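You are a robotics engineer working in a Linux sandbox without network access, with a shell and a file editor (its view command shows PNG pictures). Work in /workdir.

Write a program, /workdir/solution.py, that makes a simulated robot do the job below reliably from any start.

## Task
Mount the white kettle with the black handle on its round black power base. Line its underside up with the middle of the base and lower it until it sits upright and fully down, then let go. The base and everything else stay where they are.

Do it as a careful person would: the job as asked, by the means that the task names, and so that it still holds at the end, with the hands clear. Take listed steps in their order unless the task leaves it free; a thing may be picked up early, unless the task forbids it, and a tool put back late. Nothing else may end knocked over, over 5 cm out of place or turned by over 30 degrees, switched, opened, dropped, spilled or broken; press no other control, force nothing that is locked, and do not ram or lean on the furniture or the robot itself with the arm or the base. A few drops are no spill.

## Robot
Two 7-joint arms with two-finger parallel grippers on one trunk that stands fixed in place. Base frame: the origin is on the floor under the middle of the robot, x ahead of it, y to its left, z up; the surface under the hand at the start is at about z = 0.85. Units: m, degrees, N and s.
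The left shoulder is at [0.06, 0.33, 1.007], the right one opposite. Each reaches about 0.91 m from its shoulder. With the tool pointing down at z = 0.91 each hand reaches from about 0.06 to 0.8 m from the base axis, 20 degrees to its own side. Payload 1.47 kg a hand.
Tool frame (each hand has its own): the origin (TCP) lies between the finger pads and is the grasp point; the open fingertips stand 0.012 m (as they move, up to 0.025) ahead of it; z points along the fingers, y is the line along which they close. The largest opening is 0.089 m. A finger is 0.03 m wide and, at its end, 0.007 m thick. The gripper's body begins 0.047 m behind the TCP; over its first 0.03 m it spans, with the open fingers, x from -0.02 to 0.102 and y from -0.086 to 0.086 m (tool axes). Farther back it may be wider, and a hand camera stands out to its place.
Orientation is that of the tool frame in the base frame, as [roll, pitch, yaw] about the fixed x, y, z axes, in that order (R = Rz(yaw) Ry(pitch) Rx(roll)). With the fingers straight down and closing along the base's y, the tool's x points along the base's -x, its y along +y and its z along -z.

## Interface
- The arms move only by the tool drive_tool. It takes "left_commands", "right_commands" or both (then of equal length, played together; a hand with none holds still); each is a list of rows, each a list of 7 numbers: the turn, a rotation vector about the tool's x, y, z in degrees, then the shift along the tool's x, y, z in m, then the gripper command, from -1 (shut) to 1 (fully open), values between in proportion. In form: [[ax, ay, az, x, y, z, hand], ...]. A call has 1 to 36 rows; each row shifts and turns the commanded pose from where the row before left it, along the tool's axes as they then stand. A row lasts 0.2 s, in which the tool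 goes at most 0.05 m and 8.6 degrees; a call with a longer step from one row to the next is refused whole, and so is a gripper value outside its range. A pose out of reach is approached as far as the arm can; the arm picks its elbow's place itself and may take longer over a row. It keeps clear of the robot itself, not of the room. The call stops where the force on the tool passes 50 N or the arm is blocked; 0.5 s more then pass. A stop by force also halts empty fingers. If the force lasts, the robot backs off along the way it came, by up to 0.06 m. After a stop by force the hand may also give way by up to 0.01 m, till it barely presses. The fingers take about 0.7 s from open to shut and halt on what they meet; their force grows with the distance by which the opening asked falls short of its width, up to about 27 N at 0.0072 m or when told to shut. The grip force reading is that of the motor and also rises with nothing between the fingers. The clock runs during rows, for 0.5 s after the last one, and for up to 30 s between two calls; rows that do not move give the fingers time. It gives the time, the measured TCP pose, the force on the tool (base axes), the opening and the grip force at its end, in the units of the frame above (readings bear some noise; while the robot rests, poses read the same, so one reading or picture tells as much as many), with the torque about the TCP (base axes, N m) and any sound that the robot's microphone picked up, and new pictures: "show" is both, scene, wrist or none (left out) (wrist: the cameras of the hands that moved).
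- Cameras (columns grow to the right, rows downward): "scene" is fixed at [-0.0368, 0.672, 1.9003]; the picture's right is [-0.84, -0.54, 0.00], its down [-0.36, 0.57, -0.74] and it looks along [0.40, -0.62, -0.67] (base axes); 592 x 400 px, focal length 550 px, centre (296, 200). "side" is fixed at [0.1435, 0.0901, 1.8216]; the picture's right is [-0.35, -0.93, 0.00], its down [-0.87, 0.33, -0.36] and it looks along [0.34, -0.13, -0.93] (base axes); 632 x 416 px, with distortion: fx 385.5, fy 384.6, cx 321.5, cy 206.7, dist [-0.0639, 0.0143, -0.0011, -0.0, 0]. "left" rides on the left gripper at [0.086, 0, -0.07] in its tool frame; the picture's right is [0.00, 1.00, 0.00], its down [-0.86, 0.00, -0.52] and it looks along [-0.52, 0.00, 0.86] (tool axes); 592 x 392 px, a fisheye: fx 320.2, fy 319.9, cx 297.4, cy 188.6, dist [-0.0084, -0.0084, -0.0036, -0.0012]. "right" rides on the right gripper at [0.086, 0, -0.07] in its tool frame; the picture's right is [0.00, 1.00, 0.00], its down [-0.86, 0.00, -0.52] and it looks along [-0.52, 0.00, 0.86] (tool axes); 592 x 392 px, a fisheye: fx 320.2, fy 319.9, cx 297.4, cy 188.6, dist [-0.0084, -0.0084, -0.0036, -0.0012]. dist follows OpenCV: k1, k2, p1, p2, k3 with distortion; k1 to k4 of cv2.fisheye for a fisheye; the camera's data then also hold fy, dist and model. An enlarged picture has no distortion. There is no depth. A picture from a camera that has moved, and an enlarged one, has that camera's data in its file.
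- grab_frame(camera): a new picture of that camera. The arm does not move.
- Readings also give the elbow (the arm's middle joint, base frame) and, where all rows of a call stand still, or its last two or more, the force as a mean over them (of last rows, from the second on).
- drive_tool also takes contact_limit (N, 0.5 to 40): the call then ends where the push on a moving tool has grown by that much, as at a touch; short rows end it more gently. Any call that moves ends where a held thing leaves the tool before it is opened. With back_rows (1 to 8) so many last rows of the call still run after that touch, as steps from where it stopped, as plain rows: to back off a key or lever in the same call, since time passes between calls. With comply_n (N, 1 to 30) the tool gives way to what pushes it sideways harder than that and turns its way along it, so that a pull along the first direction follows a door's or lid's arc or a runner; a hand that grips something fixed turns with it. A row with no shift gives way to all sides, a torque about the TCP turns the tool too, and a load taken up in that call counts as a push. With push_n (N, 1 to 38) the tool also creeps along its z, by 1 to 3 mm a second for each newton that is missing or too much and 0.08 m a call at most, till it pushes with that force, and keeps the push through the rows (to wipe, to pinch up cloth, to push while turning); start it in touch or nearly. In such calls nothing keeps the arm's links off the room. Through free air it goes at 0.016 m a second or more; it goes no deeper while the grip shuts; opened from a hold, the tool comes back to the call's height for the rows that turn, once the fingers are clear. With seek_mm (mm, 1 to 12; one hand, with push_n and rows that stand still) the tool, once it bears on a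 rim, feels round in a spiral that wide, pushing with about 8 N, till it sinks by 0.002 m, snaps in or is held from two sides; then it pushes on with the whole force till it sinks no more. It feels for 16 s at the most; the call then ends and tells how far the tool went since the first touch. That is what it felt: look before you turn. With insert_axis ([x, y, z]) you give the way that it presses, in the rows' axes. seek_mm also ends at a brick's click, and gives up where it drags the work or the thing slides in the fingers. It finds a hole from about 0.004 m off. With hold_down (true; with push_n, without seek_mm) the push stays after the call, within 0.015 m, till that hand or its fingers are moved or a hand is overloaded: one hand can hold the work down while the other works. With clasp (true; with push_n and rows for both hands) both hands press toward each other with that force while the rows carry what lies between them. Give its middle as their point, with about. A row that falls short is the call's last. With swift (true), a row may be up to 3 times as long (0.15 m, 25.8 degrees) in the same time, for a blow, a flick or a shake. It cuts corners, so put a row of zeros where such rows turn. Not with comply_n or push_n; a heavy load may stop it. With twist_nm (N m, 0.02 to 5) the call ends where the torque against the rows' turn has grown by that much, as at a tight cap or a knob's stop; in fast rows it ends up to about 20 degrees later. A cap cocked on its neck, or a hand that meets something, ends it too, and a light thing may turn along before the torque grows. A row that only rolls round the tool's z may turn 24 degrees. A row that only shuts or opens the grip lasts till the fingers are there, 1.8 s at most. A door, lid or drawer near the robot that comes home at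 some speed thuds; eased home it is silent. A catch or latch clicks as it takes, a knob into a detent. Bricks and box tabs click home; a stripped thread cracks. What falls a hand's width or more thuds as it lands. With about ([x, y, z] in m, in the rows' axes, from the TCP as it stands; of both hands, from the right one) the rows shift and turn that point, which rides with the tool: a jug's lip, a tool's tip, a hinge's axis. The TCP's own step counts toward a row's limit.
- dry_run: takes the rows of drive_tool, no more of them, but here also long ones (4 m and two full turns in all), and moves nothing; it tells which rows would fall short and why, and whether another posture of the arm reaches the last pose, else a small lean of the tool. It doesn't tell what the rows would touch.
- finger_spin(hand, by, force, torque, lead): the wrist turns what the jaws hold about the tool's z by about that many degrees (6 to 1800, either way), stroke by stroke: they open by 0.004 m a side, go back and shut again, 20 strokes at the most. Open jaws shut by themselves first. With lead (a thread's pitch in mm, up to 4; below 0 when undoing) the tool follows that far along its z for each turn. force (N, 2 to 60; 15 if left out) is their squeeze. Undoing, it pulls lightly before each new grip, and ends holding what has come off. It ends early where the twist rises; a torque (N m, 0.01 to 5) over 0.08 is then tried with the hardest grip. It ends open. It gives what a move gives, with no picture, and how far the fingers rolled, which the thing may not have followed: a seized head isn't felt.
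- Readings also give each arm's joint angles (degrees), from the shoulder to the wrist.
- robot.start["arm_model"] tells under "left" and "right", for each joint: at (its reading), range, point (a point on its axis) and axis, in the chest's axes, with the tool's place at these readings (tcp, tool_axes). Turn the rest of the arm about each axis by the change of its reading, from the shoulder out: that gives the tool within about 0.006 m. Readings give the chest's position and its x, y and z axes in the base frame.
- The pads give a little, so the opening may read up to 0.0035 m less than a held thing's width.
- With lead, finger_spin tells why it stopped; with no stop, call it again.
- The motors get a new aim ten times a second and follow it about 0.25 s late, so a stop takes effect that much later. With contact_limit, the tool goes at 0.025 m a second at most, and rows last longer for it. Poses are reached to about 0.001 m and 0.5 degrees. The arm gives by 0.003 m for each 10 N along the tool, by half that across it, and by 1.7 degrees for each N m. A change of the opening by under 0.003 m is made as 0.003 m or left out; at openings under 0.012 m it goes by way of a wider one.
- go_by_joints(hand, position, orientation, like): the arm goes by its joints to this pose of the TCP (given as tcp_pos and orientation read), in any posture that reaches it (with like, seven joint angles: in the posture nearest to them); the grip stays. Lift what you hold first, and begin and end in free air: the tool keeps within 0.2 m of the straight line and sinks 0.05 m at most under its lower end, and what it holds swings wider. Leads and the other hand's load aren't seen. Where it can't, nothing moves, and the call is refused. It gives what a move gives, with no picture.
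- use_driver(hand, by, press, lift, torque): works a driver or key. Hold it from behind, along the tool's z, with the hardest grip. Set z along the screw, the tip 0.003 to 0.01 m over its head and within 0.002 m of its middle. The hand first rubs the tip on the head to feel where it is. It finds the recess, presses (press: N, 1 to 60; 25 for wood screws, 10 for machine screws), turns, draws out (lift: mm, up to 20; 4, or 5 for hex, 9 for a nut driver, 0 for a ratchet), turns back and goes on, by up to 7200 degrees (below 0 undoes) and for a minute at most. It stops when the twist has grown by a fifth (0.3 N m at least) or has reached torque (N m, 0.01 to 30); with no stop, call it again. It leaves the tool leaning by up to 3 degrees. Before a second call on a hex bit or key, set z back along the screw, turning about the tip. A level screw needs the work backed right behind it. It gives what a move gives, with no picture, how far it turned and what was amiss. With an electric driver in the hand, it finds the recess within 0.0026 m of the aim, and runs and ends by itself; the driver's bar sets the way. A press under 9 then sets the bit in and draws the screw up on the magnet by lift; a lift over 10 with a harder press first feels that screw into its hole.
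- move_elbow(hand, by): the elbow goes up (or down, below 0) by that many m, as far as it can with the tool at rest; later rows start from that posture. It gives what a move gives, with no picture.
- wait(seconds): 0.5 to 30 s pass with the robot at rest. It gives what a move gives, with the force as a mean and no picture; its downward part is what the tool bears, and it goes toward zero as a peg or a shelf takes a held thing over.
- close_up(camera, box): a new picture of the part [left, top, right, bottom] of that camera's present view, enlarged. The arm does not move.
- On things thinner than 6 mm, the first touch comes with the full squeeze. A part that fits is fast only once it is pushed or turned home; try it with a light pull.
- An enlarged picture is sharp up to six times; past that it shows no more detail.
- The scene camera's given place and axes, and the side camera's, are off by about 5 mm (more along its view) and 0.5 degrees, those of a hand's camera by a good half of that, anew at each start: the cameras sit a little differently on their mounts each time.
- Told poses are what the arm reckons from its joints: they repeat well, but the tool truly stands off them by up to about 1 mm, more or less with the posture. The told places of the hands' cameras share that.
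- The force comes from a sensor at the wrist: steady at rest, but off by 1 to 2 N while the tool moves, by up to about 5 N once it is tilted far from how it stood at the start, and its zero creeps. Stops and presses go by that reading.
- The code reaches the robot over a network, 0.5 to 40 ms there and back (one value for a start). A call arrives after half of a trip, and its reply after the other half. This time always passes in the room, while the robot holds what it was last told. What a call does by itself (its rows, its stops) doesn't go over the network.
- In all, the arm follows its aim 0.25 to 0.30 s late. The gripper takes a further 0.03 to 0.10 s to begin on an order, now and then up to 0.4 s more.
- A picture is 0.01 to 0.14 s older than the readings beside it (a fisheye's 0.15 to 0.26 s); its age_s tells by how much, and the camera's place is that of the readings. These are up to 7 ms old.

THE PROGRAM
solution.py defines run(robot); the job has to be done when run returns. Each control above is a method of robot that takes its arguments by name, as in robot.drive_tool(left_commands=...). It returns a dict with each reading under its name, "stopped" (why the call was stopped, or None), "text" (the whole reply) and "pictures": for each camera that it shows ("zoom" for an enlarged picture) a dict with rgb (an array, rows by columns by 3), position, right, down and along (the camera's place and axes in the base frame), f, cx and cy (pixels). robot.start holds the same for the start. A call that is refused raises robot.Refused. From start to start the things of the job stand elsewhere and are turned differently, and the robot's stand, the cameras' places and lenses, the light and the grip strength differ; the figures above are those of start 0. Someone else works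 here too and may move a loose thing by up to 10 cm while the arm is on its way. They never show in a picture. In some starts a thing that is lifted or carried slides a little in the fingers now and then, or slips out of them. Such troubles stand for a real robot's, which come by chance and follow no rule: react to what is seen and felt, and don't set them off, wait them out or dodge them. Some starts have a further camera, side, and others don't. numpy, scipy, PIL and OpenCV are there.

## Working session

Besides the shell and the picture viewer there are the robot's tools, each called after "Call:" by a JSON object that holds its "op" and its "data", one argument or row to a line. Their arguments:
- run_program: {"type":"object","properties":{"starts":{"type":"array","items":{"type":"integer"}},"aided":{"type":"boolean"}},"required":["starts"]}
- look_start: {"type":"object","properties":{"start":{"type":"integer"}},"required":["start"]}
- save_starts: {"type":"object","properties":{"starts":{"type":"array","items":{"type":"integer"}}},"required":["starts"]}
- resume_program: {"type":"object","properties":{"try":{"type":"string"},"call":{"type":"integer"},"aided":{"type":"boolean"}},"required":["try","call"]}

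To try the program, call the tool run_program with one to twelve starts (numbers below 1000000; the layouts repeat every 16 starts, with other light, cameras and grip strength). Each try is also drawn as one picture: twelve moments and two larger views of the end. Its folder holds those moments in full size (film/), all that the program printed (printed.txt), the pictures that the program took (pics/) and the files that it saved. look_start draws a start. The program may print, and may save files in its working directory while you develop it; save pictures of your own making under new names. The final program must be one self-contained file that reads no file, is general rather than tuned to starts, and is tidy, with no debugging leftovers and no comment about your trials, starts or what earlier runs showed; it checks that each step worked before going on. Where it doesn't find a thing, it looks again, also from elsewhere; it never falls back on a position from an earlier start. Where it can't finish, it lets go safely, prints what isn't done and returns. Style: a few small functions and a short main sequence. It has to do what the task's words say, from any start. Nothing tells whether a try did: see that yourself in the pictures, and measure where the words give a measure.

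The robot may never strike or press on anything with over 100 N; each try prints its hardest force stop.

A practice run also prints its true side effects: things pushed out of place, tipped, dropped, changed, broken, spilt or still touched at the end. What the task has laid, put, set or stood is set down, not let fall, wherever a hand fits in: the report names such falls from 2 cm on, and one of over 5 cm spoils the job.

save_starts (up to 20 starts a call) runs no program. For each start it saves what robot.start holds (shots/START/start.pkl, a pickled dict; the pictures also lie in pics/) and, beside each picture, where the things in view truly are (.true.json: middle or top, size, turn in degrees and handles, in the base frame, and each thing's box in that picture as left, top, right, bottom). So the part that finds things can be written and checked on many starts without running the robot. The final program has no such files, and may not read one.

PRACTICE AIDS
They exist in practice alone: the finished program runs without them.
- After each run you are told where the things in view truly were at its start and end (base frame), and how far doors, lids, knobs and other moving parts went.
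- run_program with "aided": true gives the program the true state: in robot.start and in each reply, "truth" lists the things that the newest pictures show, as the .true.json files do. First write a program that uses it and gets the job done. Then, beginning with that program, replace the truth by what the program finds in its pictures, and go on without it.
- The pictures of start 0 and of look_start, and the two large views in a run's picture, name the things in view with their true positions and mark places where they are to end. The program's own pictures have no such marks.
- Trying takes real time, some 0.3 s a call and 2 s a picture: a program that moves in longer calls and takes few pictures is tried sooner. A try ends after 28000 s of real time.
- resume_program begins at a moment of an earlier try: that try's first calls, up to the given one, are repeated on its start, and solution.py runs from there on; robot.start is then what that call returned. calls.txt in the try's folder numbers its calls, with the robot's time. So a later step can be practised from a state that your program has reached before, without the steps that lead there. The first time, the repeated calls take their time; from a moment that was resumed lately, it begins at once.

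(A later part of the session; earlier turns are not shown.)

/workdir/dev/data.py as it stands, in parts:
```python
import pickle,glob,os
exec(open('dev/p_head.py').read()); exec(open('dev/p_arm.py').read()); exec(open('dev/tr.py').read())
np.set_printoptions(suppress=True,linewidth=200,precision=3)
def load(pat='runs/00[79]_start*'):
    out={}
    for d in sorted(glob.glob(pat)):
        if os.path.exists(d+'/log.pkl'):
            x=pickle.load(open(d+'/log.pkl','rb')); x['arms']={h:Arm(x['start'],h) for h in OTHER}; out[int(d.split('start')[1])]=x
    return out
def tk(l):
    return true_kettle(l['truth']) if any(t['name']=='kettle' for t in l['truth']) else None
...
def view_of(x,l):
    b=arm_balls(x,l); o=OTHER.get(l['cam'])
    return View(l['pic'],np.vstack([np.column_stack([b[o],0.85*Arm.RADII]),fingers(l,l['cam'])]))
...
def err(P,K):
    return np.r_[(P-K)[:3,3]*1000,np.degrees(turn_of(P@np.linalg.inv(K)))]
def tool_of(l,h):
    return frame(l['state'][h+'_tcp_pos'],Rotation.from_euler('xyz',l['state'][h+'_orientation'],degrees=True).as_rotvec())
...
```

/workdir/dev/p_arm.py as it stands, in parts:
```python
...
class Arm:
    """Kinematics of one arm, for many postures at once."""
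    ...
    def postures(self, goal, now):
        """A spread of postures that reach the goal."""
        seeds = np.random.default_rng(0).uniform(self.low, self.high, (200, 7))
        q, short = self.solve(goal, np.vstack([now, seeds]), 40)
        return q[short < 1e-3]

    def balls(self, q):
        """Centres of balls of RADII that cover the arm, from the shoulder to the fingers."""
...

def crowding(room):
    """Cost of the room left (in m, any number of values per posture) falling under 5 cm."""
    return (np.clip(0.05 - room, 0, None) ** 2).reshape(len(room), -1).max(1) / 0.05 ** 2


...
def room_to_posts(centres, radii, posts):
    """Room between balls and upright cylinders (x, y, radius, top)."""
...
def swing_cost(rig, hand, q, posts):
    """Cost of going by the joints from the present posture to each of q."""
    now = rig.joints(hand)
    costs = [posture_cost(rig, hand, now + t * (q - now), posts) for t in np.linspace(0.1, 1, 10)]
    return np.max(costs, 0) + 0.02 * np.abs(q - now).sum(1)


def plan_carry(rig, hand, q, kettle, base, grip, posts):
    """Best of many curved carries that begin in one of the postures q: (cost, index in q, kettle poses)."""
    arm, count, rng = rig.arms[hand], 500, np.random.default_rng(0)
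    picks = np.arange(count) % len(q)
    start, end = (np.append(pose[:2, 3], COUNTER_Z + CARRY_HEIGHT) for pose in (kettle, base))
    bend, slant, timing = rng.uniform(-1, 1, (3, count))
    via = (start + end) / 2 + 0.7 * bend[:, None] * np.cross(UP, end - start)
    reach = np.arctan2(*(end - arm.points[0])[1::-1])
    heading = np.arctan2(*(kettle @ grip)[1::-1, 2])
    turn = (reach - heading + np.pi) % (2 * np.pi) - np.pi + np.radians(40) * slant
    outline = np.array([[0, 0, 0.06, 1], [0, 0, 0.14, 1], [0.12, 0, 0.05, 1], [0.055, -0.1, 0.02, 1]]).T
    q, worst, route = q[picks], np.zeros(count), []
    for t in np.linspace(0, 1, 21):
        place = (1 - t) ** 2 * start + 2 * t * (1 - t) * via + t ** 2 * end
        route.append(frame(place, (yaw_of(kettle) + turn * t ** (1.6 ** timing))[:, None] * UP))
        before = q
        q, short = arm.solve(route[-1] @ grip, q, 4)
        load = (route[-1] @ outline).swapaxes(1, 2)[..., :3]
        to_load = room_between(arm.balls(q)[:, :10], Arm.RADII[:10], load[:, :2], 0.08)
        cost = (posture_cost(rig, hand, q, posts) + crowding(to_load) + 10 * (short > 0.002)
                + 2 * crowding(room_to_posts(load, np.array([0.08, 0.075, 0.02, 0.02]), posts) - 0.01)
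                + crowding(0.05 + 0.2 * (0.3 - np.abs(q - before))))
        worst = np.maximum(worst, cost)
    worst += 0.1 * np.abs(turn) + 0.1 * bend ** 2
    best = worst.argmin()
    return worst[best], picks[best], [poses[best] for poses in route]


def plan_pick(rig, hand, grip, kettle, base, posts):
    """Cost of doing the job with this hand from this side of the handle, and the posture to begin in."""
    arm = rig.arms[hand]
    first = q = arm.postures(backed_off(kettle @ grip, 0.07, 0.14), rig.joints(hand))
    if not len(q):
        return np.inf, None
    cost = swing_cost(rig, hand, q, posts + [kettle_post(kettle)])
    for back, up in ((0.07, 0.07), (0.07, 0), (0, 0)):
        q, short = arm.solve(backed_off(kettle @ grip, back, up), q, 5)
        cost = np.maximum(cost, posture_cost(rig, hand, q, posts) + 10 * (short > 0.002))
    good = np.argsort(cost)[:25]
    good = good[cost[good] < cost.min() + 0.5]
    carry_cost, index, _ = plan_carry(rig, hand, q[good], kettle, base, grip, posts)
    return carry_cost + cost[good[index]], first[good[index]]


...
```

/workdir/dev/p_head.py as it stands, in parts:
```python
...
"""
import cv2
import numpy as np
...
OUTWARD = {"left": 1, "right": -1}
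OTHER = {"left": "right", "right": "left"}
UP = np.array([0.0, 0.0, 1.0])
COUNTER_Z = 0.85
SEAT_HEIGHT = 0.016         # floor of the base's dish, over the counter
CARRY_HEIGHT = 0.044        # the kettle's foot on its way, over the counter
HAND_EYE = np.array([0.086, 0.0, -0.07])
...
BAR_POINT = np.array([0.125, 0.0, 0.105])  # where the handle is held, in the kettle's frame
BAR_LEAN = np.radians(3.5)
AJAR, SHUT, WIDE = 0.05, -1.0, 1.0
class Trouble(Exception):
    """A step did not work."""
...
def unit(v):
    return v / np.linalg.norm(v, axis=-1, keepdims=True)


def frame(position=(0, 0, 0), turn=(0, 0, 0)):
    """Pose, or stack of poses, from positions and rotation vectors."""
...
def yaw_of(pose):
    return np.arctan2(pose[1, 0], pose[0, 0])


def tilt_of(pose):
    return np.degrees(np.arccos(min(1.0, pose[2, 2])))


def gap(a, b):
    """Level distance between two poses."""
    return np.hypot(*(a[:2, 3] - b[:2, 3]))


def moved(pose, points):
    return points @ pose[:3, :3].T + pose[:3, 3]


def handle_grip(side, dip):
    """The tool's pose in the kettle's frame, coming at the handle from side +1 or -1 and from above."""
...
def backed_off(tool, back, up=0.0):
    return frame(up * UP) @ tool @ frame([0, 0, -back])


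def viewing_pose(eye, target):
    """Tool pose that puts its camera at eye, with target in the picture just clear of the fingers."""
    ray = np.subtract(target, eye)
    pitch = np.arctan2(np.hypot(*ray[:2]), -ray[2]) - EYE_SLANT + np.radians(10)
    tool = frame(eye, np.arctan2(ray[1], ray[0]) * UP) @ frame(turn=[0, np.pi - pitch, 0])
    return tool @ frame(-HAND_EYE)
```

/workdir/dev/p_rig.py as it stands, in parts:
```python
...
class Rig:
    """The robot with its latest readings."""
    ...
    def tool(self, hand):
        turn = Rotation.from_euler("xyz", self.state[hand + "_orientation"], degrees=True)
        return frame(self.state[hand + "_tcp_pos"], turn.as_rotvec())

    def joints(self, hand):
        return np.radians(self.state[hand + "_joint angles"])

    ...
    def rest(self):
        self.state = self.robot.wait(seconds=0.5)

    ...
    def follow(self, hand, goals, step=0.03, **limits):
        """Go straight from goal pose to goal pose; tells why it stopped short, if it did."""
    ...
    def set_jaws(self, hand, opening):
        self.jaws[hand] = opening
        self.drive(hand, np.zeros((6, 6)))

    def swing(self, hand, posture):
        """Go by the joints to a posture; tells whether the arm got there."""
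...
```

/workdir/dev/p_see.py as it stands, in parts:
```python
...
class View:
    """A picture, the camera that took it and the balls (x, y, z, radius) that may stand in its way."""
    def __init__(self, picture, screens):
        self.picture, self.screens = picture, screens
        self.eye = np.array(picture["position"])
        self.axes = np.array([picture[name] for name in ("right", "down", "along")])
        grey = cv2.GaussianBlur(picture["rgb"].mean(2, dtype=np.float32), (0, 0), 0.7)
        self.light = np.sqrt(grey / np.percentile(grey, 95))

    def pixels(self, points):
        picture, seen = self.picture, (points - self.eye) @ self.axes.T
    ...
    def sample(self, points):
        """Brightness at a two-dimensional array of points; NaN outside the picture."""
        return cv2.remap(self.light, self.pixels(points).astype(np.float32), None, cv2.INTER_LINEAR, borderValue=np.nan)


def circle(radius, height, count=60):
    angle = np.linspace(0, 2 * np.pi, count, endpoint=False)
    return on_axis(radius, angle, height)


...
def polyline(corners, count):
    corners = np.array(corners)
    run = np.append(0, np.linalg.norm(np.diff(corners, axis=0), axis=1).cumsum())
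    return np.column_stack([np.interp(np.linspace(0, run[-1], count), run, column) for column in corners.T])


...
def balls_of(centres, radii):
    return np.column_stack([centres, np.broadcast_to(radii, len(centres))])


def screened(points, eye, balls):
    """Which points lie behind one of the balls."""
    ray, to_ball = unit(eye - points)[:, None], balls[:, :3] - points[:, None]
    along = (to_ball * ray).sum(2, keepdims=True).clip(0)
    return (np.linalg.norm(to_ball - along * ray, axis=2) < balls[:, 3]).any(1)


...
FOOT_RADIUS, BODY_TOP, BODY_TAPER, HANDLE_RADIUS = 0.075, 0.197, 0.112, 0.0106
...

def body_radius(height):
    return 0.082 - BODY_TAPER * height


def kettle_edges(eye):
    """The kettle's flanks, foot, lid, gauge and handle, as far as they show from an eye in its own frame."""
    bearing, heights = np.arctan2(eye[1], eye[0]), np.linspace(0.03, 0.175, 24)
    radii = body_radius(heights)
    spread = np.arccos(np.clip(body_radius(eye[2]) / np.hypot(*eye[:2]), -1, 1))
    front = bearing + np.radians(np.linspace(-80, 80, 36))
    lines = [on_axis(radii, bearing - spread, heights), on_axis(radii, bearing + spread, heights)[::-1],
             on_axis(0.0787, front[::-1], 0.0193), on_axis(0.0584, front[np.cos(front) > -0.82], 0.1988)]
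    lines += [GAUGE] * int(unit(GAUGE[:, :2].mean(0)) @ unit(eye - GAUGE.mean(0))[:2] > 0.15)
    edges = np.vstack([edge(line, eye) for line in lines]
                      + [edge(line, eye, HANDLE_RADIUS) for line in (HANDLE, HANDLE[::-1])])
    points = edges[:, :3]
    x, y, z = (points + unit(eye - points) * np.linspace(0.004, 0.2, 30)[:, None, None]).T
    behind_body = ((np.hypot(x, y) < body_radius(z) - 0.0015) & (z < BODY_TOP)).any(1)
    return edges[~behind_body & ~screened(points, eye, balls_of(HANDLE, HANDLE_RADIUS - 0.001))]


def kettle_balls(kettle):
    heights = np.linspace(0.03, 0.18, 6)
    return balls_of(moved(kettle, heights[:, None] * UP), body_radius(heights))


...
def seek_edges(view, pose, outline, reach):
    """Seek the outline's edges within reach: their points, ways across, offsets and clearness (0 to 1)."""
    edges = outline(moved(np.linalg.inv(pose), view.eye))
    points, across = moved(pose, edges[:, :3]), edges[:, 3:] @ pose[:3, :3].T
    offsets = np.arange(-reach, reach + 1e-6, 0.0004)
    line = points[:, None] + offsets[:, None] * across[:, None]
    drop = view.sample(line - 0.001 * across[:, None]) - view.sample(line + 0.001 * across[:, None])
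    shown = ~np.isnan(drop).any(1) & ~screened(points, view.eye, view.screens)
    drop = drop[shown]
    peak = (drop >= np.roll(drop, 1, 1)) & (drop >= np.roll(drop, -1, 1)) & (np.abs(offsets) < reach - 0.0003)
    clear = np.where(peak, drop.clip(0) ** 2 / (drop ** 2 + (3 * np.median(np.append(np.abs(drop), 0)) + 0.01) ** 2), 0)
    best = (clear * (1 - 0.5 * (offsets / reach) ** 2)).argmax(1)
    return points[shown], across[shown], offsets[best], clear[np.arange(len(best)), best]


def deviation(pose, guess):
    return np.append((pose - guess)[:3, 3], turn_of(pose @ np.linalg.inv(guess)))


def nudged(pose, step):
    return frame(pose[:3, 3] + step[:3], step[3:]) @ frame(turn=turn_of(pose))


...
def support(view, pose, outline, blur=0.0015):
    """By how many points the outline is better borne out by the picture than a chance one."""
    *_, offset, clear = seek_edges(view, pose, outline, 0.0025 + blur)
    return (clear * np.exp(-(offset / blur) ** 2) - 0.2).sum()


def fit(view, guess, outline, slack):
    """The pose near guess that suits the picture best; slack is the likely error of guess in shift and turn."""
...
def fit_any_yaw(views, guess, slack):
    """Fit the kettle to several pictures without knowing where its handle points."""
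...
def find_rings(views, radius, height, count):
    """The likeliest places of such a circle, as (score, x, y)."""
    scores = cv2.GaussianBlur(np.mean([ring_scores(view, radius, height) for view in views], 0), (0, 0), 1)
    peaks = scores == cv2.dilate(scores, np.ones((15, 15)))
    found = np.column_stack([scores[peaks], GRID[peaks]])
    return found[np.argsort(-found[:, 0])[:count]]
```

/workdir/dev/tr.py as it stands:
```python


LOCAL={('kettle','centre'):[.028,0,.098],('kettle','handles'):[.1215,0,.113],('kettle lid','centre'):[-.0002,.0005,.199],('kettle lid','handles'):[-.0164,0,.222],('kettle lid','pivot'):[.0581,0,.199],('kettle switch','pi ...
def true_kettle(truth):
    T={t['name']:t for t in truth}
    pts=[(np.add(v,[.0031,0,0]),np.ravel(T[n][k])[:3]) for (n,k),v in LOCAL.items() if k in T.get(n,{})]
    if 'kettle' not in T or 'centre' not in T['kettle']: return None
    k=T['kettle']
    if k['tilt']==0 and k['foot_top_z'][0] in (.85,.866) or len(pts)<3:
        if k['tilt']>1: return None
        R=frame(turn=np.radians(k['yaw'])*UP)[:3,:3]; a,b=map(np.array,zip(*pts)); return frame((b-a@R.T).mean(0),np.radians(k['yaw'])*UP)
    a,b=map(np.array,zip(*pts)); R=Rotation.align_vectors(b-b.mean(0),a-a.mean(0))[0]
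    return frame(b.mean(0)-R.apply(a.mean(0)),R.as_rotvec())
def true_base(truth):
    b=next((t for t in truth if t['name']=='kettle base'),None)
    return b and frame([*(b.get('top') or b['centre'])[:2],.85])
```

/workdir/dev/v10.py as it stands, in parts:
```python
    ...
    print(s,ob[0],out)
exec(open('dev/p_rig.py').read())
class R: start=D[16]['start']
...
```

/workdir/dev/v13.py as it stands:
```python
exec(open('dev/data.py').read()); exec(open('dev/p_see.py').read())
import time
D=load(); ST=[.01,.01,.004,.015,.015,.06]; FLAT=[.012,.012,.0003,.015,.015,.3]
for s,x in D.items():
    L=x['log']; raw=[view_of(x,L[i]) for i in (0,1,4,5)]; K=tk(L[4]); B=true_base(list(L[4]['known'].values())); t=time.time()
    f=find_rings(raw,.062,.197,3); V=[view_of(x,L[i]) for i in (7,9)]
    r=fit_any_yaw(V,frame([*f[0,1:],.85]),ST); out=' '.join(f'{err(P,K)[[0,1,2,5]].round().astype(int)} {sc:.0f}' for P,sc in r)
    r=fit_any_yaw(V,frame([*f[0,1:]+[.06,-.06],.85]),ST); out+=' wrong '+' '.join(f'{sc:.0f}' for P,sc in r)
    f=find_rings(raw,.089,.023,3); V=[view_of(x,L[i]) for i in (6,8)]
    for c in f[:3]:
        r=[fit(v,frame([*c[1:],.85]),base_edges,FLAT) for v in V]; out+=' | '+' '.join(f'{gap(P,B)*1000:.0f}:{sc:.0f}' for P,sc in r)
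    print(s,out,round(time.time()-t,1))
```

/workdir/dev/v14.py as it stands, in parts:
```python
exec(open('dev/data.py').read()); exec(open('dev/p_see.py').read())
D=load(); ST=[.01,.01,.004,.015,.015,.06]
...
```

```bash
cd /workdir; cat > dev/v15.py <<'E'
exec(open('dev/data.py').read()); exec(open('dev/p_see.py').read())
D=load(); ST=[.01,.01,.004,.005,.005,.01]
g=np.arange(-.1,.1,.0004); X,Y=np.meshgrid(g,g); acc=[0,0];n=[0,0]
for s,x in D.items():
    for i in (7,9,10):
        l=x['log'][i]; K=tk(l)
        if K is None: continue
        v=view_of(x,l); P=fit(v,K,kettle_edges,ST)[0]; k=int(i==10)
        L=v.sample(moved(P,np.dstack([X,Y,0*X+.199]))); acc[k]=acc[k]+np.nan_to_num(L); n[k]=n[k]+~np.isnan(L)
ims=[]
for k in (0,1):
  im=cv2.cvtColor((255*acc[k]/np.maximum(n[k],1)).clip(0,255).astype(np.uint8),cv2.COLOR_GRAY2BGR)
  for a in np.arange(-.08,.09,.02):
    p=int((a+.1)/.0004); cv2.putText(im,'%d'%round(a*1000),(p,12),0,.35,(0,255,255)); cv2.putText(im,'%d'%round(a*1000),(0,p),0,.35,(0,255,255))
    for b in np.arange(-.08,.09,.02): cv2.circle(im,(p,int((b+.1)/.0004)),1,(0,0,255))
  ims.append(im)
cv2.imwrite('v/a.png',cv2.resize(np.hstack(ims),None,fx=1.5,fy=1.5))
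E
python3 dev/v15.py
```

```text
(no output)
```

View /workdir/v/a.png

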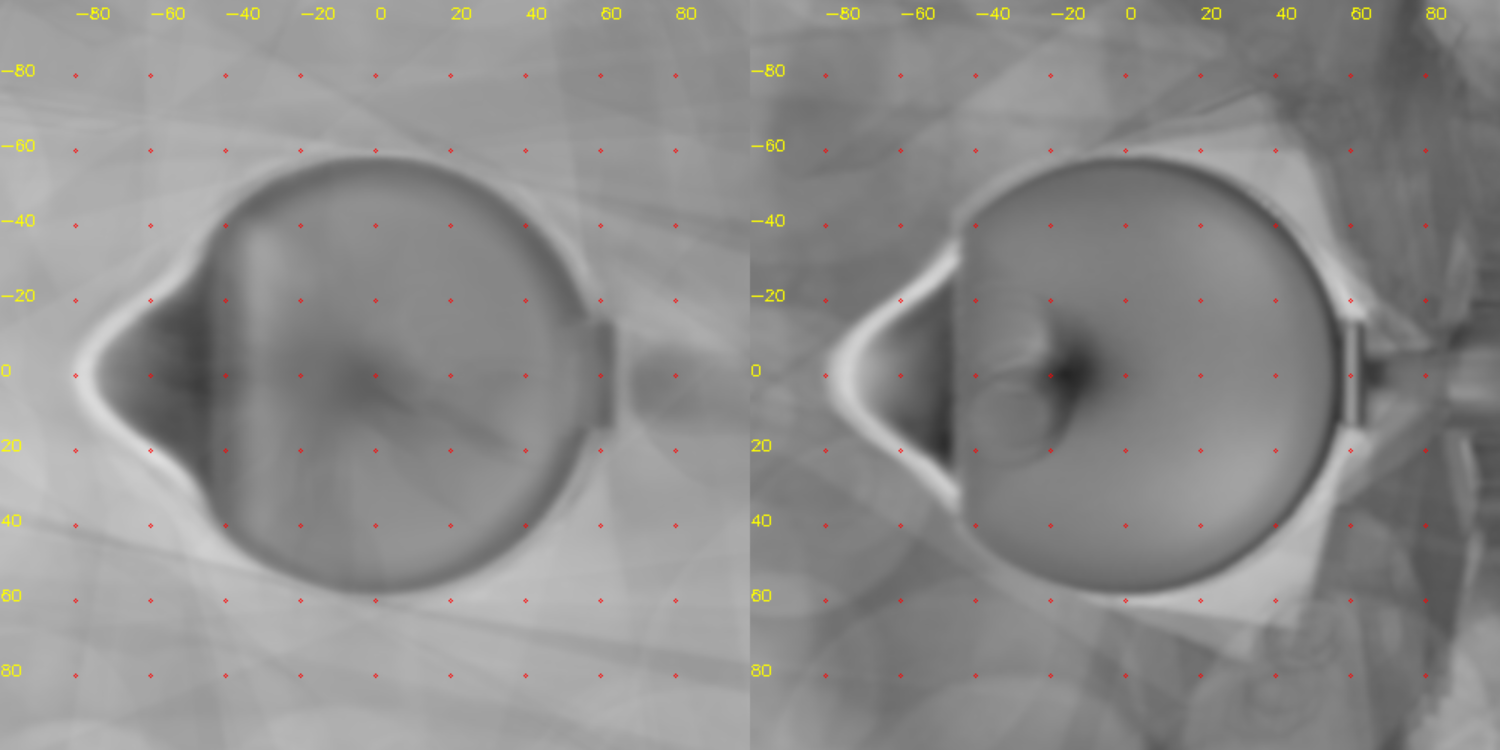

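```bash
cd /workdir; python3 - <<'E'
s=open('dev/p_see.py').read()
s=s.replace("\n\n\ndef body_radius","""
SPOUT = polyline([[-0.048, 0.027, 0.199], [-0.066, 0.014, 0.199], [-0.0745, 0.004, 0.199],
                  [-0.0745, -0.004, 0.199], [-0.066, -0.014, 0.199], [-0.048, -0.027, 0.199]], 24)


def body_radius""")
s=s.replace("0.1988)]","0.1988), SPOUT]").replace("[:2] > 0.15)","[:2] > 0.2)")
s=s.replace("(3 * np.median(np.append(np.abs(drop), 0)) + 0.01) ** 2","view.faint ** 2")
s=s.replace("np.percentile(grey, 95))\n","np.percentile(grey, 95))\n        self.faint = FA * np.median(np.abs(np.diff(self.light[::2, ::2]))) + FB\n").replace("- 0.2).sum()","- CH).sum()")
open('dev/p_see.py','w').write(s)
E
cat > dev/v14.py <<'E'
exec(open('dev/data.py').read()); exec(open('dev/p_see.py').read())
import sys
FA,FB,CH=map(float,sys.argv[1:])
D=load(); ST=[.01,.01,.004,.015,.015,.06]; out=[]; fa=[]
for s,x in D.items():
    L=x['log']; K=tk(L[4]); V=[view_of(x,L[i]) for i in (7,9)]; fa+=[v.faint for v in V]
    poses=[fit(v,frame(K[:3,3]+[.005,-.005,0]),kettle_edges,ST)[0] for v in V]
    poses = [pose @ frame(turn=-yaw_of(pose) * UP) for pose in poses]
    ang=np.arange(0,360,4); sc=np.array([sum(support(v,p@frame(turn=(yaw_of(K)+np.radians(a))*UP),kettle_edges,.003) for v,p in zip(V,poses)) for a in ang])
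    good=max(sc[[0,1,-1]]); ks=4+np.argsort(-sc[4:-3])[:1]
    f=lambda a: sum(fit(v,p@frame(turn=(yaw_of(K)+np.radians(a))*UP),kettle_edges,ST)[1] for v,p in zip(V,poses))
    out.append((good-sc[ks[0]],f(0)-max(f(ang[k]) for k in ks)))
print(FA,FB,CH,np.round([min(fa),max(fa)],3)); print(np.round(out).T.astype(int))
E
(python3 dev/v14.py 3 .01 .2; python3 dev/v14.py 3 .03 .1; ) > /tmp/a & (python3 dev/v14.py 3 .01 .1;  python3 dev/v14.py 6 .01 .15) > /tmp/b; wait; cat /tmp/a /tmp/b
```

```text
3.0 0.01 0.2 [0.019 0.033]
[[126  83  89  62  67  46 127  62 112  71  93  88  68 136]
 [ 41  88  92  71  76  58 122  61  70  80  85 100  75  24]]
3.0 0.03 0.1 [0.039 0.053]
[[133  89  91  65  68  47 131  66 121  78  98  94  72 147]
 [ 40  92  58  75  80  55  88  66  41  82  92 101  80  23]]
3.0 0.01 0.1 [0.019 0.033]
[[125  82  84  57  60  45 128  54 112  69  90  84  59 137]
 [ 41  95  87  75  73  58  86  63  69  80  86  96  67  24]]
6.0 0.01 0.15 [0.029 0.055]
[[132  88  91  66  67  47 130  66 119  77  99  95  71 144]
 [ 39  87  58  74  75  56  86  66  26  83  94 102  79  23]]
```

```bash
cd /workdir; sed -i 's/FA \* np.median/3 * np.median/; s/ + FB$/ + 0.02/; s/- CH).sum()/- 0.2).sum()/' dev/p_see.py; python3 dev/v13.py > /tmp/a & 
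cat > dev/v7.py <<'E'
exec(open('dev/data.py').read()); exec(open('dev/p_see.py').read())
D=load(); ims=[]
HELD=[.008,.008,.012,.05,.05,.08]; ST=[.01,.01,.004,.015,.015,.06]
for s,x in D.items():
    if s==9: continue
    L=x['log']; sh=[i for i,l in enumerate(L) if l['tag']=='shut']
    h=OTHER[L[sh[0]]['cam']]; grip=np.linalg.inv(tk(L[sh[0]]))@tool_of(L[sh[0]],h); out=''
    for i in range(sh[0],len(L)):
        l=L[i]; K=tk(l)
        if not l['zoom'] or K is None or l['tag']=='end': continue
        G=tool_of(l,h)@np.linalg.inv(grip)
        v=view_of(x,l); P,su=fit(v,G,kettle_edges,HELD)
        grip=np.linalg.inv(P)@tool_of(l,h); e=err(P,K)
        out+=f'|{np.hypot(*e[:2]):3.0f}{e[2]:3.0f} t{np.hypot(*e[3:5]):.1f} y{e[5]:.0f} s{su:.0f} '
    print(s,h[0],out); out=''
    for i in [i for i,l in enumerate(L[:sh[0]]) if l['tag'] in('hover','pre','grasp') and not l['zoom']]:
        K=tk(L[i])
        if K is None: continue
        v=view_of(x,L[i]); P,su=fit(v,frame([.006,-.006,0])@K,kettle_edges,ST); e=err(P,K)
        out+=f'|{np.hypot(*e[:2]):3.0f}{e[2]:3.0f} t{np.hypot(*e[3:5]):.1f} y{e[5]:.0f} s{su:.0f} wrong '+' '.join('%.0f'%fit(v,frame([.06*np.cos(a),.06*np.sin(a),0])@K,kettle_edges,ST)[1] for a in (0,2,4))
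    print('     own',out)
E
python3 dev/v7.py; wait; cat /tmp/a
```

```text
5 l |  4 -0 t0.4 y0 s118 |  5 -1 t0.8 y-0 s119 |  4  2 t0.6 y-0 s129 |  5  3 t0.6 y-0 s114 |  4  2 t0.4 y0 s111 |  5  3 t0.5 y0 s113 
     own |  2 -4 t0.2 y-0 s72 wrong -14 -4 -8|  3 -3 t0.3 y0 s78 wrong 5 -5 -3|  2 -1 t0.4 y-0 s23 wrong 2 6 -0
16 r |  4 -3 t0.5 y-1 s59 |  4 -2 t0.4 y-1 s64 |  2  1 t0.5 y0 s58 |  4 -2 t0.3 y-0 s62 |  4 -3 t0.8 y-1 s63 |  3  4 t0.9 y-0 s65 
     own |  3 -1 t0.1 y0 s73 wrong -13 -5 -14|  3 -0 t0.1 y0 s70 wrong -4 4 -1|  3 -0 t0.4 y0 s22 wrong 2 3 2
17 l |  5 -4 t1.1 y0 s79 |  5 -4 t1.1 y0 s90 |  5 -4 t0.8 y1 s53 |  7  0 t0.6 y1 s34 |  5 -3 t1.0 y1 s47 |  7 -7 t0.7 y1 s54 
     own |  4 -5 t0.1 y0 s74 wrong -19 1 13|  4 -2 t0.5 y-0 s67 wrong -15 -2 9|  4 -0 t0.2 y1 s28 wrong 1 1 13
18 l |  1 -2 t0.5 y-0 s86 |  1 -1 t0.7 y0 s83 |  2  1 t0.5 y0 s70 |  3  3 t0.9 y0 s72 |  1  0 t0.3 y0 s83 |  2 -1 t0.3 y0 s86 
     own |  3 -8 t0.4 y0 s66 wrong -21 -9 -3|  6 -5 t0.7 y-1 s70 wrong -0 -5 6|  3 -1 t0.5 y-0 s18 wrong -4 -2 4
19 l |  5 -4 t0.8 y-0 s81 |  4 -4 t0.7 y0 s88 |  5 -3 t0.4 y0 s73 |  8 -1 t0.3 y1 s55 | 13  3 t0.8 y1 s49 |  7 -2 t0.9 y0 s51 
     own |  2 -4 t0.3 y-0 s83 wrong -15 -10 2|  3 -3 t0.3 y-1 s72 wrong -10 2 8|  2 -0 t0.2 y1 s24 wrong -2 5 6
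20 l |  2 -3 t0.6 y-1 s66 |  3 -2 t0.5 y-1 s67 |  2 -2 t0.6 y0 s85 |  4 -0 t0.4 y0 s87 |  9 -7 t2.9 y1 s65 |  2 -2 t0.3 y-0 s104 
     own |  1 -1 t0.2 y-1 s89 wrong -15 -11 -2|  2 -0 t0.2 y-0 s82 wrong 3 -9 6|  1  1 t0.2 y-1 s38 wrong 2 -2 11
22 r |  3 -4 t0.4 y-1 s68 |  2 -4 t0.5 y-0 s72 |  4 -4 t0.9 y-0 s58 | 46-17 t5.9 y8 s15 |132-53 t41.6 y14 s6 |114-96 t69.8 y-20 s0 
     own |  2 -4 t0.4 y-1 s83 wrong -23 -1 -11|  1 -3 t0.4 y-0 s62 wrong -7 0 -2|  0 -1 t0.4 y-1 s33 wrong -6 9 1
24 l |  7  0 t0.7 y-0 s114 |  7  0 t0.7 y0 s119 |  6  2 t0.5 y0 s130 |  5  3 t0.3 y0 s96 |  5  4 t1.7 y-10 s76 |  5  5 t0.8 y-9 s84 
     own |  3 -2 t0.5 y0 s69 wrong -13 3 -14|  2 -2 t0.3 y1 s78 wrong 8 -3 -1|  2 -1 t0.2 y0 s32 wrong 2 2 0
25 l |  5  5 t0.3 y-0 s109 |  5  5 t0.3 y-1 s101 |  3  5 t0.2 y-0 s92 |  2  6 t0.9 y-1 s62 |  3  5 t1.5 y-0 s43 |  7  1 t1.4 y1 s45 
     own |  4-10 t0.4 y0 s59 wrong -3 -14 -5|  3 -9 t0.1 y-0 s79 wrong 1 -6 1|  2 -0 t0.3 y1 s34 wrong -1 4 14
26 r |  3 -2 t0.6 y-1 s38 |  3 -3 t0.8 y-1 s43 |  1  3 t0.3 y0 s53 |  0  2 t1.2 y0 s57 |  1  2 t0.9 y0 s60 |  5  8 t0.8 y0 s62 
     own |  5  2 t0.2 y-0 s77 wrong -21 -6 -2|  6  2 t0.1 y-0 s69 wrong -12 3 7|  5 -1 t0.2 y-0 s20 wrong -1 -0 1
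27 l |  2  3 t0.2 y1 s72 |  3  2 t1.3 y0 s68 |  1  6 t0.9 y0 s63 |  2  3 t0.3 y0 s79 |  3  2 t0.4 y1 s96 |  2  2 t0.3 y0 s92 
     own |  2 -1 t0.6 y0 s73 wrong -18 -8 -1|  2 -2 t0.1 y-0 s74 wrong -11 -0 1|  4 -0 t0.2 y1 s27 wrong -4 -3 2
28 l |  4 -4 t0.1 y0 s93 |  4 -5 t0.3 y0 s90 |  5 -3 t0.3 y0 s75 |  6 -1 t0.6 y0 s77 |  8 -1 t0.7 y1 s64 |  6 -2 t0.4 y-0 s59 
     own |  4 -4 t0.4 y0 s65 wrong -21 -7 -9|  5 -4 t0.3 y-0 s68 wrong -4 -6 2|  4 -1 t0.5 y-0 s22 wrong -5 -2 4
30 l |  4 -2 t0.6 y-0 s114 |  4 -2 t0.7 y-0 s124 |  4 -2 t0.3 y0 s105 |  5 -1 t0.3 y-1 s72 |  6 -2 t0.1 y-1 s93 |  5 -2 t0.4 y-0 s103 
     own |  4  2 t0.6 y0 s85 wrong -10 -11 -14|  2  2 t0.3 y0 s74 wrong 3 -1 -7|  2  0 t0.2 y-1 s34 wrong 12 -3 6
5 [ 0 -1 -3  0] 124 [-1  4  0  0] 131 wrong -9 8 | 6:79 9:77 | 208:-2 207:6 | 263:-0 260:2 5.6
9 [ 2 -3  3  0] 124 [ 3 -6 -1  0] 115 wrong -10 -15 | 7:66 8:72 | 255:1 256:11 | 174:-5 167:-3 5.5
16 [ 0 -3 -1  0] 112 [ 4 -3 -2  0] 118 wrong 9 -13 | 3:75 4:73 | 218:1 216:7 | 487:0 487:0 5.4
17 [ 4  1 -1  0] 88 [-3 -5 -3  0] 107 wrong -14 -3 | 1:74 8:59 | 192:-6 181:4 | 261:-1 240:-0 5.1
18 [ 5 -7 -4  0] 95 [-1  1 -2  0] 127 wrong -14 -8 | 4:86 2:70 | 260:-0 250:2 | 252:0 239:-4 5.4
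19 [0 1 0 1] 88 [-5 -2 -3  0] 110 wrong -11 4 | 5:68 8:68 | 247:-3 227:0 | 483:0 483:0 5.4
20 [ 4  3 -4  0] 146 [-1 -4 -1 -1] 123 wrong -13 -11 | 4:80 5:66 | 287:2 284:3 | 268:-5 246:3 5.5
22 [-2 -2 -4  0] 123 [ 1  2 -1 -1] 69 wrong -18 -10 | 6:69 4:80 | 320:-1 303:3 | 258:-3 248:4 5.4
24 [1 0 0 0] 131 [-1 -8  1  1] 128 wrong 1 -7 | 3:76 1:61 | 283:1 283:10 | 275:-5 263:2 5.4
25 [ 7 -6 -5  0] 116 [ 4  3  5 -1] 110 wrong -14 -14 | 5:55 11:61 | 5:54 11:59 | 256:0 256:12 5.2
26 [ 2 -1  1  0] 111 [-6 -1  4  0] 108 wrong -21 -7 | 7:72 11:66 | 243:-1 254:10 | 212:-4 210:0 5.7
27 [ 2  1 -1  0] 103 [0 1 3 0] 146 wrong -17 -4 | 1:71 7:75 | 1:69 7:72 | 228:-3 236:8 5.6
28 [ 0 -4 -5 -1] 98 [-2 -3 -4  0] 134 wrong -16 -4 | 9:75 11:77 | 238:0 234:9 | 295:-0 270:-1 5.6
30 [-2  1  3  0] 127 [-4  0 -1  0] 133 wrong -4 -12 | 3:70 9:65 | 279:-5 260:8 | 314:3 301:0 5.7
```

```bash
cd /workdir; python3 - <<'E'
s=open('dev/p_rig.py').read()
s=s.rstrip('\n')+'''

    def look(self, hand):
        self.rest()
        half = self.state[hand + "_gripper_width"] / 2 + 0.008
        fingers = moved(self.tool(hand), np.array([[0, y, z] for y in (-half, half) for z in (-0.045, -0.025, -0.005)]))
        screens = np.vstack([balls_of(fingers, 0.016), balls_of(self.balls(OTHER[hand]), 0.85 * Arm.RADII)])
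        return View(self.robot.grab_frame(camera=hand)["pictures"][hand], screens)

    def look_at(self, hand, target):
        """Turn the hand about its camera toward a point, and look."""
        self.follow(hand, [viewing_pose(moved(self.tool(hand), HAND_EYE), target)])
        return self.look(hand)

    def zoom(self, hand, view, target, radius):
        """Enlarge what lies round a point in the hand's present view."""
        middle, half = view.pixels(target), view.picture["f"] * radius / np.linalg.norm(target - view.eye)
        box = np.clip([middle - half, middle + half], 0, view.light.shape[::-1]).astype(int)
        if (box[1] - box[0]).min() < half:
            return view
        return View(self.robot.close_up(camera=hand, box=box.ravel().tolist())["pictures"]["zoom"], view.screens)
'''
open('dev/p_rig.py','w').write(s)
s=open('dev/p_arm.py').read()
s=s.replace("""    outline = np.array([[0, 0, 0.06, 1], [0, 0, 0.14, 1], [0.12, 0, 0.05, 1], [0.055, -0.1, 0.02, 1]]).T
""","")
s=s.replace("load = (route[-1] @ outline).swapaxes(1, 2)[..., :3]","load = LOAD_CENTRES @ route[-1][:, :3, :3].swapaxes(1, 2) + place[:, None]")
s=s.replace("room_to_posts(load, np.array([0.08, 0.075, 0.02, 0.02]), posts) - 0.01)\n","room_to_posts(load, LOAD_RADII, posts) - 0.01)\n                + 10 * crowding(end[0] + 0.13 - load[..., 0] - LOAD_RADII)  # the wall may be right behind the base\n")
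s=s.replace("def crowding(room):","""# Balls round the kettle's body, the fingers at its handle, the handle's foot and the switch.
LOAD_CENTRES = np.array([[0, 0, 0.06], [0, 0, 0.14], [0.125, 0, 0.1], [0.12, 0, 0.05], [0.055, -0.1, 0.02]])
LOAD_RADII = np.array([0.08, 0.075, 0.045, 0.02, 0.018])


def crowding(room):""")
s=s.replace("0.07, 0.14)","0.07, HOVER)").replace("((0.07, 0.07), (0.07, 0), (0, 0))","((0.07, HOVER / 2), (0.07, 0), (0, 0))")
open('dev/p_arm.py','w').write(s)
s=open('dev/p_head.py').read()
s=s.replace("CARRY_HEIGHT = 0.044 ","CARRY_HEIGHT = 0.042 ").replace("BAR_LEAN = np.radians(3.5)","BAR_LEAN = np.radians(2.5)\nHOVER = 0.16                # over the grip: clear of the kettle's top")
open('dev/p_head.py','w').write(s)
E
cat > dev/p_job.py <<'E'


# ---------------------------------------------------------------- finding things

SURE = 25  # support that tells a thing from a chance likeness
STANDING = (0.01, 0.01, 0.004, 0.03, 0.03, 0.06)
RESTING = (0.008, 0.008, 0.0003, 0.025, 0.025, 0.06)
HANGING = (0.008, 0.008, 0.012, 0.05, 0.05, 0.08)
LYING = (0.012, 0.012, 0.0003, 0.015, 0.015, 0.3)
# Rounds of lookouts for the left camera, first from the front and then from the side; the right one mirrors them.
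LOOKOUTS = [[(0.14, 0.2, 1.33), (0.34, 0.5, 1.35)], [(0.2, 0.28, 1.35), (0.29, 0.45, 1.36)]]
# Jug, bowl and pot: radius and height of the brim, then of the room that each takes up.
NEIGHBOURS = [(0.06, 0.145, 0.08, 0.145), (0.075, 0.068, 0.075, 0.068), (0.118, 0.19, 0.15, 0.23)]


def middle_of(kettle):
    return kettle[:3, 3] + 0.11 * UP


def at_height(pose, height):
    return frame((COUNTER_Z + height - pose[2, 3]) * UP) @ pose


def go_to_lookout(rig, hand, eye, target):
    """Rise over everything that stands on the counter, then swing the camera to the eye."""
    if rig.tool(hand)[2, 3] < 1.2:
        rig.follow(hand, [at_height(rig.tool(hand), 0.37)])
    q = rig.arms[hand].postures(viewing_pose(np.multiply(eye, [1, OUTWARD[hand], 1]), target), rig.joints(hand))
    costs = swing_cost(rig, hand, q, [(0.6, 0, 0.42, 1.1)]) if len(q) else []
    if not any(rig.swing(hand, q[i]) for i in np.argsort(costs)[:3]):
        raise Trouble(f"the {hand} hand did not reach its lookout")


def find_kettle(rig, views, present):
    rings = [(*ring, height) for height in (0, SEAT_HEIGHT) for ring in find_rings(views, 0.062, BODY_TOP + height, 2)]
    for _, x, y, height in sorted(rings, reverse=True):
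        guess = frame([x, y, COUNTER_Z + height])
        zooms = [rig.zoom(hand, view, middle_of(guess), 0.2) for hand, view in present.items()]
        kettle, score = max(fit_any_yaw(zooms, guess, STANDING), key=lambda found: found[1])
        if score > 2 * SURE:
            return at_height(kettle, height)
    raise Trouble("the kettle was not found")


def fit_base(rig, hand, view, guess, kettle):
    zoom = rig.zoom(hand, view, guess[:3, 3], 0.16)
    zoom.screens = np.vstack([zoom.screens, kettle_balls(kettle)])
    return fit(zoom, guess, base_edges, LYING)


def find_base(rig, views, present, kettle):
    """The base as each of the present views has it, since every camera errs in its own way."""
    for _, x, y in find_rings(views, 0.089, 0.023, 4):
        found = {hand: fit_base(rig, hand, view, frame([x, y, COUNTER_Z]), kettle) for hand, view in present.items()}
        best, score = max(found.values(), key=lambda pair: pair[1])
        if score > SURE:
            return {hand: frame((pose if score > SURE else best)[:3, 3]) for hand, (pose, score) in found.items()}
    raise Trouble("the base was not found")


class Scene:
    """Where the kettle, the base and their tall neighbours were last seen."""

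    def __init__(self):
        self.kettle, self.bases, self.posts = None, {}, []

    def survey(self, rig, eyes):
        views = []
        for eye in eyes:
            for hand in OTHER:
                go_to_lookout(rig, hand, eye, (0.53, 0, 0.88))
            present = {hand: rig.look(hand) for hand in OTHER}
            views += present.values()
        self.kettle = find_kettle(rig, views, present)
        if not any(gap(self.kettle, base) < 0.1 for base in self.bases.values()):
            self.bases = find_base(rig, views, present, self.kettle)
        self.posts = [(x, y, room, COUNTER_Z + top) for radius, height, room, top in NEIGHBOURS
                      for score, x, y in find_rings(views, radius, height, 1) if score > 0.3]

    def follow_base(self, rig, hand, view):
        """Look at the base again, unless the kettle hides it; tells how far it has been moved."""
        old = self.bases[hand]
        if screened(moved(old, circle(0.09, 0.023)), view.eye, np.vstack([view.screens, kettle_balls(self.kettle)])).mean() > 0.25:
            return 0.0
        base, score = fit_base(rig, hand, view, old, self.kettle)
        if score < SURE:
            base = find_base(rig, [view], {hand: view}, self.kettle)[hand]
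        self.bases = {name: frame((pose + base - old)[:3, 3]) for name, pose in self.bases.items()}
        return gap(base, old)

    def inspect(self, rig, eye):
        """Look at the mounted kettle from both sides; tells what is still wrong, if anything."""
        seen = {}
        for hand in OTHER:
            go_to_lookout(rig, hand, eye, middle_of(self.kettle))
        for hand in OTHER:
            zoom = rig.zoom(hand, rig.look(hand), middle_of(self.kettle), 0.19)
            seen[hand], score = fit(zoom, at_height(self.kettle, SEAT_HEIGHT + 0.001), kettle_edges, RESTING)
            if score < SURE:
                raise Trouble("the kettle is not where it was set down")
        self.kettle = nudged(seen["left"], deviation(seen["right"], seen["left"]) / 2)
        if max(gap(seen[hand], self.bases[hand]) for hand in OTHER) > 0.009:
            return "the kettle is not in the middle of the base"
        return "the kettle does not sit level" if tilt_of(self.kettle) > 1.5 else None


# ---------------------------------------------------------------- the job

class Hold:
    """One hand at the kettle's handle, and the other one's camera on the kettle."""

    def __init__(self, rig, scene, hand, grip):
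        self.rig, self.scene, self.hand, self.watcher, self.grip = rig, scene, hand, OTHER[hand], grip
        self.rise = 0.0  # how much too high the watcher sees the kettle
        self.way_back = []

    @property
    def base(self):
        return self.scene.bases[self.watcher]

    def pose(self):
        return self.rig.tool(self.hand) @ np.linalg.inv(self.grip)

    def gripping(self):
        return self.rig.jaws[self.hand] == SHUT and 0.017 < self.rig.state[self.hand + "_gripper_width"] < 0.034

    def move(self, kettle_poses, step=0.005, **limits):
        return self.rig.follow(self.hand, [pose @ self.grip for pose in kettle_poses], step, **limits)

    def watch(self, slack, height=None):
        """See how the kettle lies in the hand now; gives the view."""
        guess = self.pose() if height is None else at_height(self.pose(), height)
        view = self.rig.look_at(self.watcher, middle_of(guess))
        if not self.gripping():
            raise Trouble("the handle is not between the fingers")
        zoom = self.rig.zoom(self.watcher, view, middle_of(guess), 0.19)
        for widening in (1, 2.5):
            kettle, score = fit(zoom, guess, kettle_edges, np.multiply(slack, widening))
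            if score > SURE:
                self.scene.kettle, self.grip = kettle, np.linalg.inv(kettle) @ self.rig.tool(self.hand)
                return view
        raise Trouble("the kettle is not seen in the hand")

    def close(self):
        """Put a finger through the handle and grip its upright."""
        standing = self.scene.kettle
        if self.move([standing], contact_limit=5):
            raise Trouble("the fingers met something beside the handle")
        self.rig.set_jaws(self.hand, SHUT)
        self.watch(STANDING)
        self.rise = self.pose()[2, 3] - standing[2, 3]

    def lower(self, depth):
        """Lower the kettle till it rests on something; tells whether it does."""
        return self.move([frame(-depth * UP) @ self.pose()], step=0.0015, contact_limit=5)

    def touch_down(self):
        """Lower the kettle onto the base and see where it rests."""
        if not self.lower(self.pose()[2, 3] - COUNTER_Z - SEAT_HEIGHT + 0.012):
            raise Trouble("the kettle did not meet the base")
        self.watch(RESTING, SEAT_HEIGHT + 0.0005 + FOOT_RADIUS * np.sin(np.radians(tilt_of(self.pose()))))

    def release(self):
        """Set the kettle down if it still hangs, open the fingers and draw them out of the handle."""
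        if self.gripping():
            if self.way_back:
                self.move(self.way_back, contact_limit=8)
            self.lower(0.07)
        for opening in (AJAR, 0.4):
            self.rig.set_jaws(self.hand, opening)
            if not self.rig.follow(self.hand, [backed_off(self.pose() @ self.grip, 0.07)], 0.005, contact_limit=5):
                break


def approach(rig, scene):
    """Choose the hand and the side of the handle, and bring the open fingers before it."""
    kettle, base = scene.kettle, scene.bases["left"]
    plans = []
    for hand, side, dip in itertools.product(OTHER, (-1, 1), (20, 30, 40)):
        grip = handle_grip(side, np.radians(dip))
        cost, posture = plan_pick(rig, hand, grip, kettle, base, scene.posts)
        plans.append((cost + 0.01 * abs(dip - 30), posture, hand, grip))
    cost, posture, hand, grip = min(plans, key=lambda plan: plan[0])
    if cost > 10 or not rig.swing(hand, posture):
        raise Trouble("no hand gets to the handle")
    rig.set_jaws(hand, AJAR)
    confirm_kettle(rig, scene, hand)
    if rig.follow(hand, [backed_off(scene.kettle @ grip, 0.07)], 0.005, contact_limit=5):
        raise Trouble("the hand met something on its way down")
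    confirm_kettle(rig, scene, hand)
    return Hold(rig, scene, hand, grip)


def confirm_kettle(rig, scene, hand):
    kettle, score = fit(rig.look(hand), scene.kettle, kettle_edges, STANDING)
    if score < SURE or gap(kettle, scene.kettle) > 0.02:
        raise Trouble("the kettle has been moved")
    scene.kettle = at_height(kettle, scene.kettle[2, 3] - COUNTER_Z)


def carry(hold):
    """Lift the kettle and take it over the base in short legs, making up for any slide in the fingers."""
    rig, scene, route = hold.rig, hold.scene, None
    hold.move([at_height(hold.pose(), CARRY_HEIGHT + hold.rise)], step=0.008)
    for _ in range(14):
        view = hold.watch(HANGING)
        if scene.follow_base(rig, hold.watcher, view) > 0.015 or route is None:
            route = plan_carry(rig, hold.hand, rig.joints(hold.hand)[None], scene.kettle, hold.base, hold.grip, scene.posts)[2]
            route = [frame(hold.rise * UP) @ pose for pose in route]
        here = np.argmin([np.linalg.norm(deviation(pose, scene.kettle) * [1, 1, 0, 0, 0, 0.1]) for pose in route])
        hold.way_back = route[here::-1]
        if gap(route[here], route[-1]) < 0.03 and abs(deviation(route[here], route[-1])[5]) < 0.15:
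            hold.way_back = []
            return
        hold.move(route[here:here + 5], contact_limit=5)
    raise Trouble("the way to the base is blocked")


def upright(kettle, place):
    return frame(place, yaw_of(kettle) * UP)


def line_up(hold):
    """Lower the kettle into the middle of the base; where it lands aside, raise it a little and correct."""
    for _ in range(5):
        raised = max(hold.pose()[2, 3], COUNTER_Z + SEAT_HEIGHT + 0.013)
        hold.move([at_height(hold.pose(), raised - COUNTER_Z)])
        hold.move([upright(hold.pose(), [*hold.base[:2, 3], raised])], contact_limit=5)
        hold.touch_down()
        if gap(hold.pose(), hold.base) < 0.003 and tilt_of(hold.pose()) < 2.5:
            return


def slide_in(hold, way):
    """Bring the foot in at a slant, so that its edge pushes a cord that lies in the dish out of the way."""
    def slanted(short, lift):
        toe = hold.base[:3, 3] + (FOOT_RADIUS - short) * way + (SEAT_HEIGHT + lift) * UP
        slant = np.radians(5.5) * np.sqrt(short / 0.03)
        return frame(toe, slant * np.cross(UP, way)) @ upright(hold.pose(), -FOOT_RADIUS * way)

    hold.move([slanted(0.035, 0.015)], contact_limit=5)
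    hold.touch_down()
    for short in (0.024, 0.016, 0.01, 0.006, 0.003, 0.001, 0, 0):
        hold.move([slanted(short, 0.0005)], step=0.002, contact_limit=12)
        hold.watch(RESTING)


def mount(rig, scene):
    propped = gap(scene.kettle, scene.bases["left"]) < 0.015 and tilt_of(scene.kettle) > 1.5
    high_side = -unit(scene.kettle[:3, 2] * [1, 1, 0] + 1e-9)
    hold = approach(rig, scene)
    try:
        hold.close()
        carry(hold)
        if propped:
            slide_in(hold, high_side)
        else:
            line_up(hold)
    finally:
        hold.release()


def run(robot):
    rig, scene, lost = Rig(robot), Scene(), True
    for attempt in range(6):
        eyes = LOOKOUTS[attempt % 2] if lost else eyes
        try:
            if lost:
                scene.survey(rig, eyes)
            mount(rig, scene)
            fault, lost = scene.inspect(rig, eyes[-1]), False
        except Trouble as trouble:
            fault, lost = trouble, True
        if not fault:
            print("The kettle sits on its base.")
            return
        print(f"Attempt {attempt + 1}: {fault}.")
    print("Not done: the kettle does not sit upright and fully down on its base.")
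E
sed -i 's/^import cv2/import itertools\n\nimport cv2/' dev/p_head.py
cat > dev/dbg.py <<'E'


# ---- debug wrapper
import pickle,sys
np.set_printoptions(suppress=True,linewidth=200,precision=1)
class Spy:
    def __init__(s,robot): s.r=robot; s.start=robot.start; s.Refused=robot.Refused; s.truth=robot.start.get('truth',[]); s.K=s.B=None; s.last=robot.start
    def __getattr__(s,n):
        def f(**k):
            r=getattr(s.r,n)(**k)
            if r.get('truth'):
                K=true_kettle(r['truth']) if any(t['name']=='kettle' for t in r['truth']) else None; B=true_base(r['truth'])
                s.K=K if K is not None else s.K; s.B=B if B is not None else s.B
            if 'time' in r and 'left_force' in r: s.last=r
            if r.get('stopped'):
                h='left' if 'left_commands' in k or k.get('hand')=='left' else 'right'
                if not (k.get('contact_limit') and abs(np.array(k[h+'_commands'])[0,3:6]).max()<.0016): P('   stop',n,str(r['stopped'])[:60],r[h+'_force'])
            return r
        return f
def P(*a): print(*a)
FITS=[]
_fit=fit
def fit(view,guess,outline,slack):
    pose,sc=_fit(view,guess,outline,slack); T=SPY.K if outline is kettle_edges else SPY.B
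    FITS.append(dict(pic=view.picture,screens=view.screens,guess=guess,pose=pose,score=sc,truth=T,kettle=outline is kettle_edges,slack=slack,by=sys._getframe(1).f_code.co_name))
    return pose,sc
def st(T=None):
    K,B=SPY.K,SPY.B
    return '' if K is None else f'K-B {((K-B)[:3,3]*1000).round().astype(int)} tilt {tilt_of(K):.1f} yaw {np.degrees(yaw_of(K)):.0f}'
def er(p,T):
    if T is None: return ''
    d=deviation(p,T); return f'e{(d[:3]*1000).round().astype(int)} {np.degrees(np.hypot(*d[3:5])):.1f} {np.degrees(d[5]):.0f}'
def after(obj,name,fn):
    g=obj if isinstance(obj,dict) else None; old=g[name] if g else getattr(obj,name)
    def new(*a,**k):
        try: r=old(*a,**k)
        except Trouble as t: P(' !',name,t,st(),round(FITS[-1]['score']) if FITS else ''); raise
        fn(r,*a,**k); return r
    if g: g[name]=new
    else: setattr(obj,name,new)
after(Scene,'survey',lambda r,s,*a: P('survey',er(s.kettle,SPY.K),[round(gap(b,SPY.B)*1000) for b in s.bases.values()] if SPY.B is not None else '',np.round(np.array(s.posts)[:,:2]*100).astype(int).tolist(),st()))
after(Scene,'inspect',lambda r,s,*a: P('inspect',r,f'{tilt_of(s.kettle):.1f}',[round(f['score']) for f in FITS[-2:]],[round(gap(f['pose'],s.bases[h])*1000) for f,h in zip(FITS[-2:],OTHER)],st()))
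after(globals(),'approach',lambda r,rig,s: P('approach',r.hand,'side',np.sign(r.grip[1,2]),'dip',round(np.degrees(-np.arcsin(r.grip[2,2]))),'cost',round(min(COSTS[-12:]),2),er(s.kettle,SPY.K),round(FITS[-1]['score'])))
COSTS=[]; after(globals(),'plan_pick',lambda r,*a: COSTS.append(r[0]))
def w(r,h,slack,*a):
    f=FITS[-1]; s=h.rig.state; slid=np.linalg.norm(deviation(f['pose'],f['guess'])[:3])
    if VERBOSE or slack is not HANGING or slid>.008 or f['score']<35: P('  ',{STANDING:'st',RESTING:'re',HANGING:'ha'}[slack],round(f['score']),er(f['pose'],SPY.K),st(),'F',np.round(s[h.hand+'_force']).astype(int),round(s[h.hand+'_gripper_width']*1000),f'est {gap(f["pose"],h.base)*1000:.0f}')
after(Hold,'watch',w)
VERBOSE=False
_run=run
def run(robot):
    global SPY
    SPY=Spy(robot)
    try: _run(SPY)
    finally: P('time',SPY.last['time']); pickle.dump(FITS,open('fits.pkl','wb'))
E
cat > mk.sh <<'E'
#!/bin/bash
cd /workdir; cat dev/p_head.py dev/p_see.py dev/p_arm.py dev/p_rig.py dev/p_job.py > final.py
if [ "$1" = dbg ]; then cat final.py dev/tr.py dev/dbg.py > solution.py; else cp final.py solution.py; fi
python3 -c "import ast;ast.parse(open('solution.py').read())"; wc -l final.py
E
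chmod +x mk.sh; sed -i 's/VERBOSE=False/VERBOSE=True/' dev/dbg.py; ./mk.sh dbg
```

```text
787 final.py
```

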